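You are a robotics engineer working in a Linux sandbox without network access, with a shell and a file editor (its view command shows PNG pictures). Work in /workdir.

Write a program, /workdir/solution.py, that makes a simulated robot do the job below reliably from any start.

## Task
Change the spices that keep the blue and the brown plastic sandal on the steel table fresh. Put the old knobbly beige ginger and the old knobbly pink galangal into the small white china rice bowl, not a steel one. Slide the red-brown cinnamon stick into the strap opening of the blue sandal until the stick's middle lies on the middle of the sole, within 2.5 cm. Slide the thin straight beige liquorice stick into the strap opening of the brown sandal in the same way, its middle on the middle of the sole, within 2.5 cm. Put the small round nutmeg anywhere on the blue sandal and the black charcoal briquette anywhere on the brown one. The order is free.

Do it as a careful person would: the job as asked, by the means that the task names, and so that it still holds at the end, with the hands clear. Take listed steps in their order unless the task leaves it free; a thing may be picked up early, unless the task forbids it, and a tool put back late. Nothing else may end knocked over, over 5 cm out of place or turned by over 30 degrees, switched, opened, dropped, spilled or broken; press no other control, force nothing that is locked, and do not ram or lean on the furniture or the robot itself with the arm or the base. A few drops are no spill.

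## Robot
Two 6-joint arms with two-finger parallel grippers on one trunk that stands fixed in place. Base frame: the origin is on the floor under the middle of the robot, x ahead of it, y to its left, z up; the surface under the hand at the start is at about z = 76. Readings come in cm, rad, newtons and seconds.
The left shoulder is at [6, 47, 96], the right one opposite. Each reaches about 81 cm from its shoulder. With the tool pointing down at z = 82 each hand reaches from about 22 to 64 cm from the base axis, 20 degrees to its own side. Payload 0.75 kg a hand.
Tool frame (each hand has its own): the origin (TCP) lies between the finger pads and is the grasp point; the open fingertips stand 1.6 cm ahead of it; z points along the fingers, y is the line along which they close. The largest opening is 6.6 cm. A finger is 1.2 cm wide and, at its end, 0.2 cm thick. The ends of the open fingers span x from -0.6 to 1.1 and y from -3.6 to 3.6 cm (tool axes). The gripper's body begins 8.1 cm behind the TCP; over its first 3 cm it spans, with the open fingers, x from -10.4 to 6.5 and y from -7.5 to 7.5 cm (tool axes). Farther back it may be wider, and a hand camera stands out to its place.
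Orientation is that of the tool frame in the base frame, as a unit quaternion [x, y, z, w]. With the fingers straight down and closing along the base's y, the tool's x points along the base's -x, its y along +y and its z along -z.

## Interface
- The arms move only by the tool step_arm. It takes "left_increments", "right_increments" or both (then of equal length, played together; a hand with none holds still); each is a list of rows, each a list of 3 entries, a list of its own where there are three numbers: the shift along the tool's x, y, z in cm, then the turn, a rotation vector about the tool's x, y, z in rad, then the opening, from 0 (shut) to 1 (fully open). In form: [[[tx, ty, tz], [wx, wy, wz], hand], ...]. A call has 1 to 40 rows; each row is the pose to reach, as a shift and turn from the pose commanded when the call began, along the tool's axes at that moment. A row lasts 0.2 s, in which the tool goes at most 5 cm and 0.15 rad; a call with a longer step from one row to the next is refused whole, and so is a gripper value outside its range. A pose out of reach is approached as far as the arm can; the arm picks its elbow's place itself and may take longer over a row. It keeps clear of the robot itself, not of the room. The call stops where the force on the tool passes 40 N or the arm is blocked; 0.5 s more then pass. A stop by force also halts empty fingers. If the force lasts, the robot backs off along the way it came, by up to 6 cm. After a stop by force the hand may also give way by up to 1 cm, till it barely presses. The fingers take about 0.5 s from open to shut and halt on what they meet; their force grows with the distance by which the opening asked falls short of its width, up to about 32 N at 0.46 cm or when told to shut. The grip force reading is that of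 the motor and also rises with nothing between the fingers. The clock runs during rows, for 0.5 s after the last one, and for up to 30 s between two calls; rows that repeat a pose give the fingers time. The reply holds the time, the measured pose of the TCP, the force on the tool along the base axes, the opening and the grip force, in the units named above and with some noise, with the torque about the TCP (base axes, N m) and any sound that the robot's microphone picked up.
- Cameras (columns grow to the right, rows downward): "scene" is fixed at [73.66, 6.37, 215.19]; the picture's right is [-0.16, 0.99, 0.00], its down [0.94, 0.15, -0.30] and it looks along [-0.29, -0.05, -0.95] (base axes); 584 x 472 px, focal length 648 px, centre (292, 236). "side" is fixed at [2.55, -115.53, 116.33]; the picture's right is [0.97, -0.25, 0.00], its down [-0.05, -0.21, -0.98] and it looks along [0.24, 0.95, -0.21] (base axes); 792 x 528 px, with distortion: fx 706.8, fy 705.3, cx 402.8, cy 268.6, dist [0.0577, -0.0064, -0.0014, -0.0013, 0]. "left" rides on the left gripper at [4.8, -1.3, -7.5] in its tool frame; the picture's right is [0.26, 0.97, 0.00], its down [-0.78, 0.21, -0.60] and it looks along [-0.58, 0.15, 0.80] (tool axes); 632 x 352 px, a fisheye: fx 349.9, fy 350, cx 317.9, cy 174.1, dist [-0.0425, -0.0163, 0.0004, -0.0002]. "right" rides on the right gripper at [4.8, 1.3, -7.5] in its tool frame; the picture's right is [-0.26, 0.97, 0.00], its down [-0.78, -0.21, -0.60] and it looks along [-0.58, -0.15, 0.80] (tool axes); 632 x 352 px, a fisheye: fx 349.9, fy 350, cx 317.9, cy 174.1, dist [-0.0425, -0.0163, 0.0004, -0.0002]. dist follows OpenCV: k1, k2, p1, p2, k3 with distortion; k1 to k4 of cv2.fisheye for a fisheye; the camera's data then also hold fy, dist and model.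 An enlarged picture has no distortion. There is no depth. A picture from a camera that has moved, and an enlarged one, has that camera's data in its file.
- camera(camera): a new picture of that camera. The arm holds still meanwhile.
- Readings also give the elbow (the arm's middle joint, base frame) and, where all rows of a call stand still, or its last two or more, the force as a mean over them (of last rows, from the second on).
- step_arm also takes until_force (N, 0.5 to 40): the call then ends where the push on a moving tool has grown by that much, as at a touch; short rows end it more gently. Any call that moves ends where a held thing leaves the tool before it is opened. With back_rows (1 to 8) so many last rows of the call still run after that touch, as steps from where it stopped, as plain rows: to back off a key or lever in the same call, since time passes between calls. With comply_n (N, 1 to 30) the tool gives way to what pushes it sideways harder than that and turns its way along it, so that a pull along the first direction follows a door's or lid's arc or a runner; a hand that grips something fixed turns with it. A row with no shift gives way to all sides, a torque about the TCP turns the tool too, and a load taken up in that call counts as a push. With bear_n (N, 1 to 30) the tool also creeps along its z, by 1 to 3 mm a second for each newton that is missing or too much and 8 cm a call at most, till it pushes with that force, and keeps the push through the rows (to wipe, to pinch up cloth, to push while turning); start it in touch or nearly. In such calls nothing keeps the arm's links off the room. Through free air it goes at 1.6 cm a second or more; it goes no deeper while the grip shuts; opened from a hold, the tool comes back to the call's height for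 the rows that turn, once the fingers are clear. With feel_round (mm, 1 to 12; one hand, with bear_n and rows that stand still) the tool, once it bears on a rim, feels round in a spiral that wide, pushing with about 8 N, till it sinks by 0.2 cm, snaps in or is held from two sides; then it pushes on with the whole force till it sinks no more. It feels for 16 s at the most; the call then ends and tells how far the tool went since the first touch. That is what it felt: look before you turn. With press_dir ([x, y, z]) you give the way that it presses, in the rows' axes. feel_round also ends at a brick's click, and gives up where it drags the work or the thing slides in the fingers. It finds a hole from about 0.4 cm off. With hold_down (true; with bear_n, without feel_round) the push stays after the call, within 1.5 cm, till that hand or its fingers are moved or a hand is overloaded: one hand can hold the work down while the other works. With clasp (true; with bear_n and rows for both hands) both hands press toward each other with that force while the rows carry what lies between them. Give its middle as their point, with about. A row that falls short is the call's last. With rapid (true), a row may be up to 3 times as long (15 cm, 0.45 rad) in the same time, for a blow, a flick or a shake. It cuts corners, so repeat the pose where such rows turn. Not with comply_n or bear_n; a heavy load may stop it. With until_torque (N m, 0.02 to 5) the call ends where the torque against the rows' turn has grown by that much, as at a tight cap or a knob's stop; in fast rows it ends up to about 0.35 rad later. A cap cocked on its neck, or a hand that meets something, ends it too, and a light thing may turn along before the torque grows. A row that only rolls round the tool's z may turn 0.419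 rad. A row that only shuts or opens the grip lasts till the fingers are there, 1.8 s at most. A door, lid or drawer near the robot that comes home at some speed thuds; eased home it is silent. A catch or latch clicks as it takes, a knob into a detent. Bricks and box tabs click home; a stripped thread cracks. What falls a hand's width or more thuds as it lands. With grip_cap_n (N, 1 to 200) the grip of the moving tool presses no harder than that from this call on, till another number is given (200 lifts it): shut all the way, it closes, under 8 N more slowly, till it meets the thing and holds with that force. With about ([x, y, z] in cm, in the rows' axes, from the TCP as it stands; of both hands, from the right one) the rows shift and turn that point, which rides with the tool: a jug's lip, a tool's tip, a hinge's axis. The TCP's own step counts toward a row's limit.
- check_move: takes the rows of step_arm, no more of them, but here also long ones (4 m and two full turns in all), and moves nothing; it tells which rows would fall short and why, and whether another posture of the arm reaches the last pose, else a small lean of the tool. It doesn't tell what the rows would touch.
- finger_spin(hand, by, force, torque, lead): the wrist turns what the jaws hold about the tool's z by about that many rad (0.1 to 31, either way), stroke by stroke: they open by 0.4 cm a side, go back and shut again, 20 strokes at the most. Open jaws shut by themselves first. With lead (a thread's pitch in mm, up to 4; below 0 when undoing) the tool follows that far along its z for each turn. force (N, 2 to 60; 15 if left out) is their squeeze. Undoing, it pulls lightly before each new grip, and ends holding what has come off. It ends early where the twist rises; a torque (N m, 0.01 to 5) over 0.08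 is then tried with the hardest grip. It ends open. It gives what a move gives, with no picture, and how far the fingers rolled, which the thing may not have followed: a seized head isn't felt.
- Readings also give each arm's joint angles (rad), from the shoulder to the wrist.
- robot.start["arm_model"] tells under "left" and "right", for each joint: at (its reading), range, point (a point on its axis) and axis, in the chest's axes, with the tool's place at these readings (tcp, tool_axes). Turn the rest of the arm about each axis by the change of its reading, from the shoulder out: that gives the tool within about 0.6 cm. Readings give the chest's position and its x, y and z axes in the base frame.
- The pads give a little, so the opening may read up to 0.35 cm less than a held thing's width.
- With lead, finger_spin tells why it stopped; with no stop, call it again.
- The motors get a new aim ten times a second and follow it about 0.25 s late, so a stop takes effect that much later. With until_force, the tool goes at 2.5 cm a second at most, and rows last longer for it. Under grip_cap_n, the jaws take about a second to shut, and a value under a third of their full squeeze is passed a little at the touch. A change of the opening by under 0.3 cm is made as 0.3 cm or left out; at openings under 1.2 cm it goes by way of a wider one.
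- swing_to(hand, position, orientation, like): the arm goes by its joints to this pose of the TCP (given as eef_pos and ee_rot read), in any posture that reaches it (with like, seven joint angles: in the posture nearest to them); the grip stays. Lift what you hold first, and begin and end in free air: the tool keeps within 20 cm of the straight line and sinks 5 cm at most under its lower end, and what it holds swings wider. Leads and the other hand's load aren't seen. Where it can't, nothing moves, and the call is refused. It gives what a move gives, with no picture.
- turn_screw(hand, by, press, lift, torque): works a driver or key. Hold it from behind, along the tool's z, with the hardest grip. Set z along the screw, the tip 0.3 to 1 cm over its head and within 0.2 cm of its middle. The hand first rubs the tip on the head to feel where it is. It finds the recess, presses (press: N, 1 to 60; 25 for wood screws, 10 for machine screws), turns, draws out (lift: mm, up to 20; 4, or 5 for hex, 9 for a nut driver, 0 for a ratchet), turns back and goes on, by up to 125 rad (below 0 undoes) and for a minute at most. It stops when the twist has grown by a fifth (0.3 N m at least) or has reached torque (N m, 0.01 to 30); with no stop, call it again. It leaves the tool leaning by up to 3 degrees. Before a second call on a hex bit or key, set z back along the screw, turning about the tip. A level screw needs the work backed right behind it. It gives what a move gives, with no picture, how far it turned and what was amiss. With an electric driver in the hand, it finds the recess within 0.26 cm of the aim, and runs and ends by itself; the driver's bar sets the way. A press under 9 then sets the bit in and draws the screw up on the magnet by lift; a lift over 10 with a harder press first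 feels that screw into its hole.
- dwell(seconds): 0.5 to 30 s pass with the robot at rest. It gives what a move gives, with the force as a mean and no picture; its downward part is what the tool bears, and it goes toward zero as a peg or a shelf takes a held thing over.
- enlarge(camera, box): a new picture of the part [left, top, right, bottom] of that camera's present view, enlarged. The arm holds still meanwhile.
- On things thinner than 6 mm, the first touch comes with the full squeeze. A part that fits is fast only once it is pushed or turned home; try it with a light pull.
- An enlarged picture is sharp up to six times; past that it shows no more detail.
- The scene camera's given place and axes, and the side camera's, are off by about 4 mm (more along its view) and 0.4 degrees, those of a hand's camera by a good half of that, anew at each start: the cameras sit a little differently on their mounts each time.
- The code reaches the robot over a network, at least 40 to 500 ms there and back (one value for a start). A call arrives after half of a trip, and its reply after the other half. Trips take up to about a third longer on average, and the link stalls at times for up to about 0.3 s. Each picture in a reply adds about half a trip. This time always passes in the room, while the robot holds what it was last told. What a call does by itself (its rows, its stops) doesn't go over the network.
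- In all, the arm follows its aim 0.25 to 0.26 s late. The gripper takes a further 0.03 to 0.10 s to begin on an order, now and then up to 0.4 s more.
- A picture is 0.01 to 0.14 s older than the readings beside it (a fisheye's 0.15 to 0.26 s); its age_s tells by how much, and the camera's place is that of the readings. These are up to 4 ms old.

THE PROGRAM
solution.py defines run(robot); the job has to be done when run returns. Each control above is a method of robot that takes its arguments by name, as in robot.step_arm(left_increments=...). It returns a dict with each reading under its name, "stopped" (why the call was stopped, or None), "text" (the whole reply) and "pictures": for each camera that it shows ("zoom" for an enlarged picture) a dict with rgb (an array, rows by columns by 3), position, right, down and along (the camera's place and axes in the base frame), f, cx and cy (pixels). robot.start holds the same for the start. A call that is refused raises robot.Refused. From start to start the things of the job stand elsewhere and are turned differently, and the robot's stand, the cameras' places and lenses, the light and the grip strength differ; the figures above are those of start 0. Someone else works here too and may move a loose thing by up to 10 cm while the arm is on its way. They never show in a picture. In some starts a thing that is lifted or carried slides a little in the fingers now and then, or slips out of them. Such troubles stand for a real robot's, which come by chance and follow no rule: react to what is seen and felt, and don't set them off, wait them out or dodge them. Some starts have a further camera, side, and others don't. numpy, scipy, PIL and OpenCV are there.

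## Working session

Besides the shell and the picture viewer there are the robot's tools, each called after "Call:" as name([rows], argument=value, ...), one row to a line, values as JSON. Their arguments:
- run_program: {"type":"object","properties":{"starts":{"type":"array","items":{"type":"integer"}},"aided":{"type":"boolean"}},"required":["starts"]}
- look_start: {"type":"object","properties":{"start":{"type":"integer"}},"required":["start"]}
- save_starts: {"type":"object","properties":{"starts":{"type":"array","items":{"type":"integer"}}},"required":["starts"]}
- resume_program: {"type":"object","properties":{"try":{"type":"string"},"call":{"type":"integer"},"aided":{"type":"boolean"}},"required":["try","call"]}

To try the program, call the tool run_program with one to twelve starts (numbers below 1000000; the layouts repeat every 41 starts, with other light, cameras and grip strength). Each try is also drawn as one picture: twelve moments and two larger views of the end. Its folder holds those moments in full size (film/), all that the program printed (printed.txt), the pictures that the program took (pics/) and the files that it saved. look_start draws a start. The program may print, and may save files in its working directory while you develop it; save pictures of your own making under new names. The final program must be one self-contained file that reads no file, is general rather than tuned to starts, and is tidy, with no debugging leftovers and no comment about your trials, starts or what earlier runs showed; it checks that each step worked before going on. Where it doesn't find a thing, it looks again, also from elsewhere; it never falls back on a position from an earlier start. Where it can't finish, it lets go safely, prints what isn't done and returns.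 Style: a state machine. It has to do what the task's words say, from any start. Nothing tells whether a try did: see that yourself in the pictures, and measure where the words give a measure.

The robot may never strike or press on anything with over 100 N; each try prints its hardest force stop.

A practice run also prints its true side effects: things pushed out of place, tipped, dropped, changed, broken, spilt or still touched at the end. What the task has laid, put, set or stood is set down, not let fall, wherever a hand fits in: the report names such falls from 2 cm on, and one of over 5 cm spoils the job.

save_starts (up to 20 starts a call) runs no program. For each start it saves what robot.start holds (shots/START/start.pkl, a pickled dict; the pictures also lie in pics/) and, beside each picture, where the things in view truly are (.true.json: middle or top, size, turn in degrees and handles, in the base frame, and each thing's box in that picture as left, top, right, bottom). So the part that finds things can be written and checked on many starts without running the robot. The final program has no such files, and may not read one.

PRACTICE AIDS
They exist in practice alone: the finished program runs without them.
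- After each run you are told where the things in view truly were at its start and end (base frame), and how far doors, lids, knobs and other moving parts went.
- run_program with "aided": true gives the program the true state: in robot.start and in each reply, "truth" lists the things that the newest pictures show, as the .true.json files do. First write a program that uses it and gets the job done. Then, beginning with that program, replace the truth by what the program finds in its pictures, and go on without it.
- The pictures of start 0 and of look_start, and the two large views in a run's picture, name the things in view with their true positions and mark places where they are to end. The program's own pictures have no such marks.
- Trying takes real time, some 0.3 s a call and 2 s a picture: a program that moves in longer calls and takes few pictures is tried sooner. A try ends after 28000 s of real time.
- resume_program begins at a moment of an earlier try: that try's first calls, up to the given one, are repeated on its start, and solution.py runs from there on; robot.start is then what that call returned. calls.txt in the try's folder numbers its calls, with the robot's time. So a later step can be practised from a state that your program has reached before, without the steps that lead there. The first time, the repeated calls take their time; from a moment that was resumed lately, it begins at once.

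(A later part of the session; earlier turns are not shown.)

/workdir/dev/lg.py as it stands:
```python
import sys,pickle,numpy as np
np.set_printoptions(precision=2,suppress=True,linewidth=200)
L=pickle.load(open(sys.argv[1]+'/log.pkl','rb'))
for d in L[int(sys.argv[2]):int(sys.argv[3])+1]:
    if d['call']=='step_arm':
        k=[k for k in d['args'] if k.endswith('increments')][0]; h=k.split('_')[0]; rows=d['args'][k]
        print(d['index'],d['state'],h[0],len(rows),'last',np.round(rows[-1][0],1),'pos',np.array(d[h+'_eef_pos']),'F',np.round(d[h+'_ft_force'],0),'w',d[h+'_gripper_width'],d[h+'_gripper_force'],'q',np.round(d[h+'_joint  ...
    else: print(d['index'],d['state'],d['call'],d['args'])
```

```bash
cd /workdir; python3 dev/sm.py runs/016_*; python3 dev/lg.py runs/016_start9 18 100 | cut -c1-200
```

```text
016_start9 scals | 21 gal:MAKE_REACHABLE REACHais | 28 gal:MAKE_REACHABLE REACHais | 35 gal:MAKE_REACHABLE REACHais | 42 gal:MAKE_REACHABLE REACHais | 49 gal:MAKE_REACHABLE REACHais | 56 gal:MAKE_REACHABLE REACHais | 63 gal:MAKE_REACHABLE REACHaiSHOVEs | 82 gal:l9.8 aigs | 99 gin:r5.7* aigckps | 128 gin:l1.7 aigckps | 152 liq:l8.1 aigckps | 181 bro:sandal0.5 aiSHOVEs | 197 cin:r0.3 aigckps | 227 nut:r0.0 aigckps | 255 cha:l7.8 aigckps | 281 cha:FINISHED 
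    moved:  [77 SHOVE bro gal 6.7] [77 SHOVE bro bro 6.6] [93 GRASP gal bro 0.6] [94 GRASP gal bro 0.7] [191 SHOVE bro gal 6.5] [191 SHOVE bro liq 6.8] [191 SHOVE bro bro 6.4]
    sticks [[-0.6, 0.1], [-0.1, 0.1]] belief [[-0.6, 0.1], [0.0, 0.2]] on sole [-3.6, -3.4] bowl [33.8, 0.1]
18 CALIBRATE r 22 last [ -8.9  10.9 -12.9] pos [ 39.2  -37.15 100.81] F [15.  7.  2.] w 6.6 0.0 q [ 0.38 -0.15  1.94 -0.17  1.16 -0.6 ] 
19 CALIBRATE r 21 last [12.8  8.9 -5.1] pos [ 23.96 -43.33 103.09] F [11.  3.  4.] w 6.6 0.0 q [ 0.23 -0.58  2.19 -0.02  1.54  1.24] 
20 SURVEY camera {'camera': 'scene'}
21 SURVEY enlarge {'camera': 'scene', 'box': [224, 238, 418, 395]}
22 APPROACH r 24 last [19.6 51.6 15.5] pos [57.76 -0.22 86.65] F [6. 3. 5.] w 1.29 0.1 q [ 0.7   0.92  0.92  0.24  0.57 -0.4 ] 
23 AIM camera {'camera': 'right'}
24 AIM camera {'camera': 'scene'}
25 WITHDRAW r 25 last [ 28.7   1.1 -49.6] pos [ 23.89 -43.28 102.79] F [12.  4.  5.] w 1.29 0.0 q [ 0.23 -0.58  2.2  -0.02  1.53  1.25] 
26 WITHDRAW swing_to {'hand': 'right', 'position': [23.938316780195024, -43.12909161696575, 103.10839221724046], 'like': [0.2283725773287969, -0.5910688272747504, 0.0, 2.2003718661178704, -0.014571730
27 SURVEY camera {'camera': 'scene'}
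28 SURVEY enlarge {'camera': 'scene', 'box': [223, 238, 417, 395]}
29 APPROACH r 23 last [18.9 51.4 15.7] pos [57.74 -0.21 86.81] F [6. 4. 6.] w 1.29 0.0 q [ 0.7   0.91  0.94  0.26  0.56 -0.42] 
30 AIM camera {'camera': 'right'}
31 AIM camera {'camera': 'scene'}
32 WITHDRAW r 25 last [ 28.3   1.  -49.8] pos [ 23.93 -43.38 102.88] F [11.  4.  5.] w 1.29 0.1 q [ 0.22 -0.58  2.2  -0.02  1.53  1.24] 
33 WITHDRAW swing_to {'hand': 'right', 'position': [23.980225997994975, -43.19100024658146, 103.18142635202585], 'like': [0.2238479204430671, -0.5905200343652972, 0.0, 2.19759881847641, -0.01390102528
34 SURVEY camera {'camera': 'scene'}
35 SURVEY enlarge {'camera': 'scene', 'box': [224, 238, 418, 395]}
36 APPROACH r 23 last [19.3 51.2 15.9] pos [57.63 -0.15 86.69] F [5. 4. 7.] w 1.29 0.0 q [ 0.7   0.91  0.95  0.26  0.55 -0.42] 
37 AIM camera {'camera': 'right'}
38 AIM camera {'camera': 'scene'}
39 WITHDRAW r 25 last [ 28.2   0.9 -49.8] pos [ 23.79 -43.02 103.01] F [12.  4.  4.] w 1.29 0.1 q [ 0.24 -0.58  2.2  -0.02  1.54  1.25] 
40 WITHDRAW swing_to {'hand': 'right', 'position': [23.84008139006882, -42.91921567735846, 103.3173070671255], 'like': [0.2344044458984318, -0.5922320562735415, 0.0, 2.194059876097651, -0.008739639491
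41 SURVEY camera {'camera': 'scene'}
42 SURVEY enlarge {'camera': 'scene', 'box': [224, 238, 418, 395]}
43 APPROACH l 28 last [ 18.5 -48.6  16.7] pos [56.53  1.55 86.67] F [ 1. -3.  5.] w 1.29 0.1 q [ 0.87  0.95  0.88 -0.69  0.8   1.07] 
44 AIM camera {'camera': 'left'}
45 AIM camera {'camera': 'scene'}
46 WITHDRAW l 34 last [ 15.9  35.3 -38. ] pos [ 24.52  42.5  102.55] F [ 8. -3.  6.] w 1.29 0.0 q [ 0.26 -0.57  2.2  -0.02  1.49  1.3 ] 
47 WITHDRAW swing_to {'hand': 'left', 'position': [24.600068395734077, 42.42006210258028, 102.98264354446755], 'like': [0.2573098794154517, -0.5777130259495757, 0.0, 2.1965703092423854, -0.01527774018
48 SURVEY camera {'camera': 'scene'}
49 SURVEY enlarge {'camera': 'scene', 'box': [224, 238, 418, 395]}
50 APPROACH l 29 last [ 20.1 -48.2  16.5] pos [56.18  0.9  86.6 ] F [ 2. -4.  6.] w 1.29 0.0 q [ 0.88  0.95  0.88 -0.7   0.8   1.09] 
51 AIM camera {'camera': 'left'}
52 AIM camera {'camera': 'scene'}
53 WITHDRAW l 32 last [ 15.   35.8 -38.5] pos [ 24.62  42.43 102.59] F [ 7. -4.  6.] w 1.29 0.1 q [ 0.26 -0.56  2.2  -0.01  1.49  1.3 ] 
54 WITHDRAW swing_to {'hand': 'left', 'position': [24.757596605879716, 42.29805398082097, 103.1313772807209], 'like': [0.2583543872702653, -0.571428953622622, 0.0, 2.1876681639249864, -0.0123768482833
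55 SURVEY camera {'camera': 'scene'}
56 SURVEY enlarge {'camera': 'scene', 'box': [223, 238, 417, 395]}
57 APPROACH r 22 last [19.3 51.5 16. ] pos [57.6   0.32 86.71] F [4. 4. 6.] w 1.29 0.1 q [ 0.79  0.93  0.91 -0.32  0.57  0.4 ] 
58 AIM camera {'camera': 'right'}
59 AIM camera {'camera': 'scene'}
60 WITHDRAW r 23 last [ 26.6 -18.6 -47.6] pos [ 24.2  -43.21 103.01] F [11.  4.  4.] w 1.29 0.0 q [ 0.22 -0.57  2.19 -0.02  1.53  1.25] 
61 WITHDRAW swing_to {'hand': 'right', 'position': [24.16192183332875, -43.16046064599018, 103.29995391667785], 'like': [0.22249642314819826, -0.5868964189833542, 0.0, 2.1914566318763162, -0.013173568
62 SURVEY camera {'camera': 'scene'}
63 SURVEY enlarge {'camera': 'scene', 'box': [224, 238, 418, 395]}
64 APPROACH r 20 last [20.  50.6 16. ] pos [56.96 -0.32 86.18] F [-21. -18.   3.] w 1.29 0.0 q [0.71 0.93 0.9  0.2  0.64 2.77] 
65 AIM camera {'camera': 'right'}
66 AIM camera {'camera': 'scene'}
67 SHOVE r 15 last [-1.3 -0.1  6. ] pos [58.84  2.27 81.16] F [-4. -3.  6.] w 1.29 0.1 q [0.72 1.21 0.5  0.14 0.77 2.85] 
68 SHOVE r 4 last [ 1.2  0.7 -1. ] pos [59.2   2.28 81.65] F [-15. -12.   2.] w 1.29 0.2 q [0.72 1.23 0.45 0.13 0.79 2.86] 
69 SHOVE r 8 last [ 1.8  0.  -1.5] pos [59.09  2.37 81.64] F [7. 5. 0.] w 1.29 0.0 q [0.72 1.22 0.48 0.14 0.77 2.86] stopped in row 8 (right hand): the force on the tool passed 
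70 SHOVE r 4 last [ 1.9  0.2 -1.6] pos [59.05  2.34 81.53] F [-5. -3. -8.] w 1.29 0.1 q [0.72 1.22 0.48 0.15 0.77 2.86] 
71 SHOVE r 7 last [-2.1  0.   1.7] pos [59.17  2.22 81.37] F [4. 4. 1.] w 1.29 0.0 q [0.72 1.21 0.5  0.14 0.75 2.86] 
72 SHOVE r 25 last [ 1.7 -2.3 -3.8] pos [59.29  2.37 82.1 ] F [-0. -0. -1.] w 1.29 0.1 q [0.72 1.2  0.5  0.14 0.74 2.87] stopped in row 9 (right hand): the force on the tool passed 
73 SHOVE r 19 last [-2.7 -8.4 -6.3] pos [58.86  2.6  82.16] F [-6. -5.  2.] w 1.29 0.0 q [0.72 1.19 0.53 0.15 0.74 2.86] stopped in row 4 (right hand): the force on the tool passed 
74 SHOVE r 19 last [-2.7 -8.1 -6. ] pos [58.87  2.66 83.28] F [-28. -24.   2.] w 1.29 0.0 q [0.73 1.15 0.56 0.14 0.72 2.86] stopped in row 6 (right hand): the force on the tool passed 
75 SHOVE r 19 last [-3.4 -8.  -5.3] pos [58.45  2.57 83.21] F [-26. -22.   2.] w 1.29 0.0 q [0.73 1.13 0.62 0.15 0.69 2.86] stopped in row 7 (right hand): the force on the tool passed 
76 SHOVE r 18 last [-3.1 -7.7 -5.2] pos [58.13  2.41 83.19] F [-27. -23.   3.] w 1.29 0.0 q [0.74 1.1  0.68 0.14 0.66 2.86] stopped in row 7 (right hand): the force on the tool passed 
77 SHOVE r 17 last [-2.8 -7.5 -5. ] pos [48.89  2.28 82.79] F [18. 18. -6.] w 1.29 0.1 q [0.85 0.81 1.26 0.05 0.35 3.01] 
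78 SHOVE r 20 last [ 1.3  1.2 -5.1] pos [48.    0.03 87.26] F [16. 18. -4.] w 1.29 0.1 q [0.83 0.67 1.37 0.1  0.39 2.96] 
79 WITHDRAW r 19 last [-27.    7.5 -42.8] pos [ 24.57 -43.23 102.93] F [11.  2.  5.] w 1.29 0.1 q [ 0.21 -0.56  2.19 -0.01  1.52  1.23] 
80 WITHDRAW swing_to {'hand': 'right', 'position': [24.43719087118658, -42.94005843181999, 102.92816782552408], 'like': [0.220382785415659, -0.570222998614476, 0.0, 2.1934493448127674, -0.003444739234
81 SURVEY camera {'camera': 'scene'}
82 SURVEY enlarge {'camera': 'scene', 'box': [218, 196, 412, 353]}
83 APPROACH l 25 last [ 22.8 -26.7  -9.5] pos [ 35.87   9.35 112.04] F [-7. 12. -6.] w 5.27 0.1 q [ 0.99  0.06  1.4  -0.24  1.14 -0.38] 
84 APPROACH l 25 last [ 4.2 -1.  34.2] pos [50.68  2.07 81.89] F [-14.  15.   4.] w 5.27 0.0 q [ 0.9   0.89  1.08 -0.53  0.79 -1.65] 
85 AIM camera {'camera': 'left'}
86 GRASP l 19 last [1.8 2.9 2. ] pos [53.97 -0.45 80.99] F [ 4. -6.  0.] w 5.27 0.1 q [ 0.88  1.06  0.78 -0.45  0.85 -1.82] 
87 GRASP l 2 last [-0.1 -0.1  0.1] pos [53.93 -0.44 80.82] F [  7. -11.   2.] w 5.27 0.0 q [ 0.88  1.06  0.78 -0.45  0.85 -1.82] 
88 GRASP l 2 last [-0.  -0.1 -0. ] pos [53.95 -0.23 80.66] F [ 10. -11.   0.] w 5.27 0.1 q [ 0.88  1.06  0.79 -0.46  0.85 -1.82] 
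89 GRASP l 6 last [-1.2 -0.8  1.4] pos [53.8  -0.18 80.18] F [ 0. -3.  7.] w 5.27 0.1 q [ 0.88  1.06  0.8  -0.46  0.84 -1.81] 
90 GRASP l 2 last [0.1 0.1 0. ] pos [53.81 -0.21 80.08] F [-18.  21.   7.] w 5.3 0.4 q [ 0.88  1.07  0.79 -0.47  0.84 -1.81] 
91 GRASP l 3 last [ 0.7  0.4 -0.9] pos [53.82 -0.23 80.05] F [  9. -12.   1.] w 5.27 0.0 q [ 0.88  1.07  0.79 -0.46  0.84 -1.82] 
92 GRASP l 4 last [0. 0. 0.] pos [53.77 -0.1  79.85] F [-0.  0.  0.] w 0.0 26.0 q [ 0.88  1.07  0.8  -0.46  0.84 -1.82] 
93 GRASP l 2 last [0. 0. 0.] pos [53.71 -0.25 80.15] F [-7.  7.  1.] w 5.3 0.1 q [ 0.88  1.07  0.79 -0.47  0.84 -1.81] 
94 GRASP l 21 last [-1.7 -0.  -5.4] pos [49.64  0.69 82.05] F [ 16. -19.  -6.] w 5.34 0.2 q [ 0.92  0.88  1.1  -0.53  0.75 -1.69] 
95 WITHDRAW l 27 last [  8.1  -7.1 -34. ] pos [ 36.69  14.49 113.13] F [ 10. -12.   7.] w 5.34 0.1 q [ 0.84 -0.03  1.46 -0.06  1.18 -0.66] 
96 WITHDRAW l 27 last [ 29.8 -11.7  -4.4] pos [ 24.03  42.49 102.52] F [ 6. -2.  6.] w 5.34 0.1 q [ 0.28 -0.59  2.22 -0.03  1.5   1.33] 
97 WITHDRAW swing_to {'hand': 'left', 'position': [24.109836458854357, 42.41312661543471, 102.7902970158483], 'like': [0.2796753014409551, -0.5918594832832542, 0.0, 2.2118040564144423, -0.029652165767
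98 SURVEY camera {'camera': 'scene'}
99 SURVEY enlarge {'camera': 'scene', 'box': [220, 190, 414, 347]}
100 APPROACH r 15 last [ 6.3 30.5 17.6] pos [ 46.99 -21.73  85.22] F [-1. -2.  4.] w 5.78 0.1 q [ 0.56  0.58  1.42 -0.02  1.16  0.4 ] 
```

```bash
cd /workdir; cat src/p1_core.py src/p4_hand.py
```

```text
"""Change the spices on the blue and the brown sandal.

The program is a state machine (class Job).  It surveys the table with the scene camera, chooses
a thing that is not yet where it belongs, plans a grasp and a way that keep clear of the two
machines, aims with the hand's camera, carries the thing, sets it down and surveys again, until
the pictures show that all six things are in place.  Lengths are in cm, angles in rad.
"""
import copy
import enum
import itertools
from collections import Counter, defaultdict
from dataclasses import dataclass, replace

import cv2
import numpy as np
from scipy import ndimage
from scipy.optimize import least_squares
from scipy.spatial.transform import Rotation

# ------------------------------------------------------------------------------------------------
# The things of the job and their shapes
# ------------------------------------------------------------------------------------------------

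TABLE = 76.0
SOLE = TABLE + 1.8
BOWL_RIM = TABLE + 5.6
BOWL_WALL = np.array([(0, 0.5), (2.3, 0.6), (3.7, 1.7), (4.7, 3.5), (5.15, 5.5)])  # radius, height
HALF_SOLE = np.array([(-12.7, 2.1), (-12.2, 3.05), (-11.0, 3.55), (0, 4.5), (3, 4.7), (7, 4.5),
                      (10, 4.2), (11.5, 3.3), (12.45, 1.8), (12.8, 0.3)])  # along, half width
STRAP_FROM, STRAP_TO, STRAP_HEIGHT = 1.1, 7.1, 4.2

ROOTS = ("galangal", "ginger")
STICKS = ("liquorice", "cinnamon")
SANDALS = ("blue sandal", "brown sandal")
GOAL = {"galangal": "bowl", "ginger": "bowl", "liquorice": "brown sandal", "cinnamon": "blue sandal",
        "nutmeg": "blue sandal", "charcoal": "brown sandal"}


@dataclass(frozen=True)
class Shape:
    """Size of a thing that is carried, and how the fingers treat it."""
    length: float
    width: float
    height: float
    openings: tuple
    squeeze: float


SHAPES = {"ginger": Shape(7.1, 2.2, 2.1, (5.8, 5.0), 14),
          "galangal": Shape(6.1, 2.3, 2.3, (5.4, 4.4), 14),
          "cinnamon": Shape(8.0, 1.4, 1.0, (4.2, 3.0), 11),
          "liquorice": Shape(7.1, 1.0, 0.9, (4.0, 2.8), 11),
          "nutmeg": Shape(2.6, 2.0, 1.9, (4.8, 3.8), 11),
          "charcoal": Shape(4.0, 3.5, 9.0, (6.6, 5.8), 16)}
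FALLEN_CHARCOAL = Shape(9.0, 4.0, 3.5, (6.6, 6.0), 16)


@dataclass(frozen=True)
class Thing:
    """Where a thing lies: its middle, its heading and the height of what it rests on.

    A thing that is only expected there, and was not seen there yet, is not `sure`."""
    name: str
    x: float
    y: float
    yaw: float = 0.0
    floor: float = TABLE
    fallen: bool = False
    sure: bool = True

    @property
    def shape(self):
        return FALLEN_CHARCOAL if self.fallen else SHAPES[self.name]

    @property
    def upright(self):
        return self.name == "charcoal" and not self.fallen

    @property
    def xy(self):
        return np.array([self.x, self.y])

    @property
    def centre(self):
        return np.array([self.x, self.y, self.floor + self.shape.height / 2])

    @property
    def axis(self):
        return np.array([np.cos(self.yaw), np.sin(self.yaw), 0.0])

    def to_local(self, xy):
        """Along and across this thing, from its middle."""
        return (np.asarray(xy)[..., :2] - self.xy) @ turn(2, self.yaw)[:2, :2]

    def to_world(self, along, across=0.0):
        return self.xy + turn(2, self.yaw)[:2, :2] @ (along, across)

    def balls(self):
        """Spheres (x, y, z, radius) about the middle that fill the thing."""
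        s = self.shape
        if self.upright:
            return np.array([(0, 0, z, 2.0) for z in np.linspace(-2.6, 2.6, 4)])
        radius = s.width / 2
        reach = s.length / 2 - radius
        return np.array([(x, 0, 0, radius) for x in np.linspace(-reach, reach, 5)])


# ------------------------------------------------------------------------------------------------
# Geometry and the arms
# ------------------------------------------------------------------------------------------------

UP = np.array([0.0, 0.0, 1.0])
FINGERS_DOWN = np.diag([-1.0, 1.0, -1.0])
FULL_OPENING = 6.6
FINGER_TIP, FINGER_MIDDLE = 1.6, 0.25  # the tips' z and the pads' x in the tool frame
JOINTS = [0, 1, 3, 4, 5, 6]


def turn(axis, angle):
    """Rotation matrices about x, y or z for an angle or an array of them."""
    angle = np.asarray(angle, float)
    i, j = (axis + 1) % 3, (axis + 2) % 3
    out = np.zeros(angle.shape + (3, 3))
    out[..., axis, axis] = 1
    out[..., i, i] = out[..., j, j] = np.cos(angle)
    out[..., j, i] = np.sin(angle)
    out[..., i, j] = -np.sin(angle)
    return out


def apply(rot, vec):
    return (rot @ np.asarray(vec, float)[..., None])[..., 0]


def rotvec(rot):
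    return Rotation.from_matrix(rot).as_rotvec()


def norm(vec):
    return np.linalg.norm(vec, axis=-1)


def wrap(angle, period=2 * np.pi):
    return (angle + period / 2) % period - period / 2


def combinations(*choices):
    """One array for each list of choices; together they run through all combinations."""
    return np.array(list(itertools.product(*choices)), float).T


def finger_balls():
    """Spheres of one finger, with y counted from its pad; the first six are its tip."""
    levels = [(1.35, 0.6, 0.25), (0.55, 0.9, 0.35), (-0.6, 1.35, 0.55), (-2.0, 1.85, 0.8),
              (-3.5, 2.4, 1.1), (-5.0, 3.0, 1.4), (-6.8, 2.4, 1.6)]
    return np.array([(FINGER_MIDDLE * (z > -3) + side * (half - r), r, z, r)
                     for z, half, r in levels for side in (-1, 1)])


class Arm:
    """Kinematics of one arm and the spheres that stand for it in collision checks."""

    FINGER = finger_balls()
    TIPS = 12
    LINKS = [(0.0, 4.0), (0.12, 3.7), (0.24, 3.7), (0.36, 3.6), (0.5, 3.0), (0.66, 3.0), (0.82, 3.2),
             (1.0, 4.2)]  # from the wrist to the elbow: share of the way, radius

    def __init__(self, name, start):
        model = start["arm_model"][name]
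        points = np.array(model["point"])[JOINTS] + start["chest position"]
        axes = np.array(model["axis"])[JOINTS]
        self.name = name
        self.sign = np.sign(axes[0, 2])
        self.shoulder = points[1]
        self.upper, self.fore = norm(points[2] - points[1]), norm(points[4] - points[2])
        self.hand = norm(np.array(model["tcp"]) + start["chest position"] - points[4])
        self.kink = np.arccos((points[2, 2] - points[1, 2]) / self.upper) - model["at"][1]
        if (points[2] - points[1])[:2] @ (points[4] - points[1])[:2] < 0:
            self.kink = -self.kink - 2 * model["at"][1]
        self.low, self.high = np.array(model["range"])[JOINTS].T + np.array([[0.03], [-0.03]])
        self.low[2], self.low[4] = self.kink + 0.3, 0.25  # neither stretched nor a straight wrist
        body = [(x, y, -8.7, 2.0) for x in (-1.6, 1.6) for y in np.linspace(-6, 6, 6)]
        body += [(5.5, 1.4 * self.sign, -8.4, 1.4), (0, 0, -11.5, 3.2), (0, 0, -15.3, 3.7),
                 (-5, 0, -12, 2.1), (-8.6, 0.7, -11.3, 2.7), (-8.6, -0.7, -11.3, 2.7)]
        self.body = np.array(body)

    def frames(self, q):
        """TCP, tool axes, elbow and wrist for joint angles (..., 6)."""
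        q = np.asarray(q, float)
        waist = turn(2, self.sign * q[..., 0])
        elbow = self.shoulder + self.upper * (waist @ turn(1, q[..., 1] + self.kink))[..., 2]
        rot = waist @ turn(1, q[..., 1] + q[..., 2])
        wrist = elbow + self.fore * rot[..., 2]
        rot = rot @ turn(2, self.sign * q[..., 3]) @ turn(1, q[..., 4]) @ turn(2, self.sign * q[..., 5])
        return wrist + self.hand * rot[..., 2], rot, elbow, wrist

    def pose(self, q):
        return self.frames(q)[:2]

    def solve(self, pos, rot):
        """Joint angles for tool poses, elbow up, and whether they lie in the working range."""
        w = pos - self.hand * rot[..., 2] - self.shoulder
        out = np.hypot(w[..., 0], w[..., 1])
        cosine = (out ** 2 + w[..., 2] ** 2 - self.upper ** 2 - self.fore ** 2) / (2 * self.upper * self.fore)
        bend = np.arccos(np.clip(cosine, -1, 1))
        lean = np.arctan2(out, w[..., 2]) - np.arctan2(self.fore * np.sin(bend),
                                                       self.upper + self.fore * np.cos(bend))
        waist = np.arctan2(w[..., 1], w[..., 0])
        m = np.swapaxes(turn(2, waist) @ turn(1, lean + bend), -1, -2) @ rot
        q = np.stack([self.sign * waist, lean - self.kink, bend + self.kink,
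                      self.sign * np.arctan2(m[..., 1, 2], m[..., 0, 2]),
                      np.arccos(np.clip(m[..., 2, 2], -1, 1)),
                      self.sign * np.arctan2(m[..., 2, 1], -m[..., 2, 0])], -1)
        return q, np.all((q >= self.low) & (q <= self.high), -1)

    def strain(self, q):
        """A cost that grows near full stretch, a straight wrist and the joints' stops."""
        room = np.minimum(q - self.low, self.high - q)
        return np.maximum(0, 1 - room / (0.2, 0.12, 0.38, 0.6, 0.4, 0.35)) ** 2 @ (1, 1, 4, 1, 1, 1)

    def balls(self, q, opening, load=None):
        """Centres (n, k, 3) and radii: finger tips, load, rest of the hand, arm."""
        pos, rot, elbow, wrist = self.frames(q)
        fingers = np.repeat(self.FINGER, 2, 0)
        sides = np.resize([1.0, -1.0], len(fingers))
        parts = [fingers[:self.TIPS], np.zeros((0, 4)) if load is None else load, fingers[self.TIPS:], self.body]
        balls = np.concatenate(parts)
        side = np.concatenate([sides[:self.TIPS], np.zeros(len(parts[1])), sides[self.TIPS:],
                               np.zeros(len(self.body))])
        local = np.repeat(balls[None, :, :3], len(pos), 0)
        moved = side != 0
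        local[:, moved, 1] = side[moved] * (balls[moved, 1] + np.reshape(opening, (-1, 1)) / 2)
        share, radius = np.array(self.LINKS).T
        fore = wrist[:, None] + share[:, None] * (elbow - wrist)[:, None]
        upper = elbow[:, None] + np.array([[0.2], [0.4]]) * (self.shoulder - elbow)[:, None]
        centres = np.concatenate([pos[:, None] + local @ np.swapaxes(rot, 1, 2), fore, upper], 1)
        return centres, np.concatenate([balls[:, 3], radius, (4.0, 4.0)])

    def self_clearance(self, q):
        """Distance of the hand's camera mount from the forearm."""
        pos, rot, elbow, wrist = self.frames(q)
        mount = pos + apply(rot, self.body[-1, :3] * (1, 0, 1)) - wrist
        line = (elbow - wrist) / self.fore
        along = np.clip((mount * line).sum(-1), 0, self.fore)
        return norm(mount - along[..., None] * line) - 6.5


# ------------------------------------------------------------------------------------------------
# Moving a hand
# ------------------------------------------------------------------------------------------------

class Interrupted(Exception):
    """A move did not end as planned: something was in the way, or the load left the fingers."""

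    @property
    def is_slip(self):
        return "left the tool" in str(self)


class Hand:
    """Moves one arm along joint paths.

    The joints are soft and have friction, so each is commanded beyond its aim by a lead, which is
    learnt from the readings for either direction.  `arm` and `offset` correct the readings by what
    the hand's camera has shown; commands go by the uncorrected arm."""

    LEAD = np.radians([[-0.15, -2.6, -0.88, -0.2, -0.3, -0.22], [0.15, -0.24, 0.05, 0.2, 0.15, 0.22]])
    STRETCHED = 0.85  # the elbow's reading below which the arm is nearly straight

    def __init__(self, robot, name):
        self.robot, self.name = robot, name
        self.nominal = Arm(name, robot.start)
        self.correct(np.zeros(6), np.zeros(3))
        self.read(robot.start)
        self.command, self.learnt = self.reading, np.zeros((2, 6))
        self.opening, self.load = FULL_OPENING, None
        self.trail = [self.reading]

    def corrected_arm(self, offset, shift):
        arm = copy.copy(self.nominal)
        arm.shoulder, arm.low, arm.high = arm.shoulder + shift, arm.low + offset, arm.high + offset
        return arm

    def correct(self, offset, shift):
        self.offset, self.arm = offset, self.corrected_arm(offset, shift)

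    def read(self, reply):
        self.reading = np.array(reply[f"{self.name}_joint angles"])[JOINTS]
        self.width = reply[f"{self.name}_gripper_width"]

    @property
    def q(self):
        return self.reading + self.offset

    @property
    def pose(self):
        return self.arm.pose(self.q)

    def leads(self, reading):
        """The leads at which each joint begins to turn backward and forward; the shoulder's grow with its load."""
        pos, _, elbow, wrist = self.nominal.frames(reading)
        lever = norm((0.25 * elbow + 0.55 * wrist + 0.2 * pos - self.nominal.shoulder)[:2])
        return np.sort(self.LEAD * (1, 0.12 + lever / 45.5, 1, 1, 1, 1) + self.learnt, axis=0)

    def send(self, commands, **options):
        """Plays one row for each set of commanded joint angles."""
        origin, axes = self.nominal.pose(self.command)
        pos, rot = self.nominal.pose(commands)
        rows = [[shift.tolist(), twist.tolist(), float(self.opening / FULL_OPENING)]
                for shift, twist in zip((pos - origin) @ axes, rotvec(axes.T @ rot))]
        try:
            reply = self.robot.step_arm(**{f"{self.name}_increments": rows}, **options)
        except self.robot.Refused as refusal:
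            raise Interrupted(f"move refused: {refusal}") from refusal
        self.read(reply)
        self.command = self.reading if reply["stopped"] else commands[-1]
        if reply["stopped"]:
            raise Interrupted(reply["stopped"])

    def align(self):
        """Sends the arm to where it already is, so that its commanded pose is known exactly."""
        command = self.reading + self.leads(self.reading).mean(0)
        pos, rot = self.nominal.pose(command)
        try:
            self.read(self.robot.swing_to(hand=self.name, position=pos.tolist(), like=np.insert(command, 2, 0).tolist(),
                                          orientation=Rotation.from_matrix(rot).as_quat().tolist()))
            self.command = command
        except self.robot.Refused as refusal:
            print(f"the {self.name} arm keeps its commanded pose: {refusal}")

    def follow(self, path, pace=0.7, touching=False):
        """Goes through the joint angles of `path`; pace, one value or one for each, is in cm a row."""
        corners = np.vstack([self.reading, np.atleast_2d(path) - self.offset])
        lines = [joint_line(a, b, 0.25)[1:] for a, b in zip(corners, corners[1:])]
        aims = np.vstack(lines)
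        paces = np.repeat(np.broadcast_to(pace, len(lines)), [len(line) for line in lines])
        stalls = 0
        while True:
            try:
                self.play(aims, paces)
                break
            except Interrupted as reason:
                reached = np.argmin(norm((aims - self.reading) * JOINT_SWEEP))
                self.trail.extend(aims[:reached])
                aims, paces = aims[reached:], np.maximum(paces[reached:], 1.3)
                stalls = stalls + 1 if reached < 2 else 0
                if stalls > 3 or not self.is_friction(reason):
                    raise
        self.trail.extend(aims)
        if not touching:
            moved = aims[-1] - np.vstack([corners[0], aims])[-5:][0]
            share = np.where([moved < 0, moved > 0], 0.7, 0.25) * (np.abs(moved) > 0.003)
            self.learnt = np.clip(self.learnt + share * (aims[-1] - self.reading), -0.015, 0.015)

    def retrace(self, index):
        """Goes back along the hand's own trail to one of its entries."""
        way, self.trail = self.trail[index:], self.trail[:index + 1]
        self.follow(np.array(way[::-1]) + self.offset, 1.2)
        del self.trail[index + 1:]

    def is_friction(self, reason):
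        """Near full stretch the joints' friction alone can read as a force that stops the arm."""
        return "force" in str(reason) and self.reading[2] < self.STRETCHED

    def play(self, aims, paces):
        """Adds the leads to the aims and sends them as evenly paced rows."""
        commands, before = [self.command], self.reading
        lead = np.clip(self.command - before, *self.leads(before))
        for aim in aims:
            lead, before = np.clip(lead + 12 * (aim - before), *self.leads(aim)), aim
            commands.append(aim + lead)
        commands = np.array(commands)
        clock = np.append(0, np.cumsum(self.lengths(commands) / paces + 1e-6))
        ticks = np.append(np.linspace(0, clock[-1], int(clock[-1]) + 2)[1:], clock[-1])
        rows = np.column_stack([np.interp(ticks, clock, column) for column in commands.T])
        for part in np.array_split(rows, (len(rows) + 39) // 40):
            self.send(part)

    def lengths(self, q):
        """The length of each step of a joint path: the tool's shift, or its turn at 32 cm a rad."""
        pos, rot = self.nominal.pose(q)
        turned = norm(rotvec(np.swapaxes(rot[:-1], 1, 2) @ rot[1:]))
        return np.max([norm(np.diff(pos, axis=0)), 32 * turned, 25 * np.abs(np.diff(q, axis=0)).max(1)], 0)

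    def miss(self, q):
        """How far the finger tips are from where these joint angles would put them."""
        (pos, rot), (aim_pos, aim_rot) = self.pose, self.arm.pose(q)
        return norm(pos - aim_pos) + 4 * norm(rotvec(rot.T @ aim_rot))

    def settle(self, q, tolerance=0.25):
        for _ in range(3):
            if self.miss(q) > tolerance:
                self.follow(q)
        if self.miss(q) > tolerance + 1.0:
            raise Interrupted("the hand does not get to its aim")

    def line(self, points, rots):
        """Joint angles for straight moves of the tool through these poses."""
        path = [self.arm.solve(points[0], rots[0])[0][None]]
        for a, b, first, last in zip(points, points[1:], rots, rots[1:]):
            shares = np.linspace(0, 1, int(norm(b - a) / 0.7) + 2)[1:, None]
            turns = Rotation.from_rotvec(shares * rotvec(first.T @ last)).as_matrix()
            path.append(self.arm.solve(a + shares * (b - a), first @ turns)[0])
        return np.vstack(path)

    def touch_down(self, pos, rot, beyond):
        """Sinks to a pose and up to `beyond` cm further in small steps; at a touch it stops and eases off."""
        for count, height in enumerate(np.arange(0.25, -beyond - 0.01, -0.25)):
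            before = self.pose[0][2]
            self.follow(self.arm.solve(pos + height * UP, rot)[0], 0.5, touching=True)
            now = self.pose[0][2]
            if now - pos[2] - height > 0.4 or (count and before - now < 0.1 and now - pos[2] - height > 0.12):
                self.follow(self.arm.solve(self.pose[0] + 0.08 * UP, self.pose[1])[0], touching=True)
                return True
        return False

    def grip(self, opening, rows, **options):
        self.opening = min(opening, FULL_OPENING)
        try:
            self.send(np.tile(self.command, (rows, 1)), **options)
        except Interrupted as reason:
            if "force" not in str(reason):
                raise
            self.send(np.tile(self.command, (rows, 1)), **options)

    def open(self, opening):
        self.grip(opening, 2)

    def shut(self, force):
        self.grip(0.0, 4, grip_cap_n=force)
```

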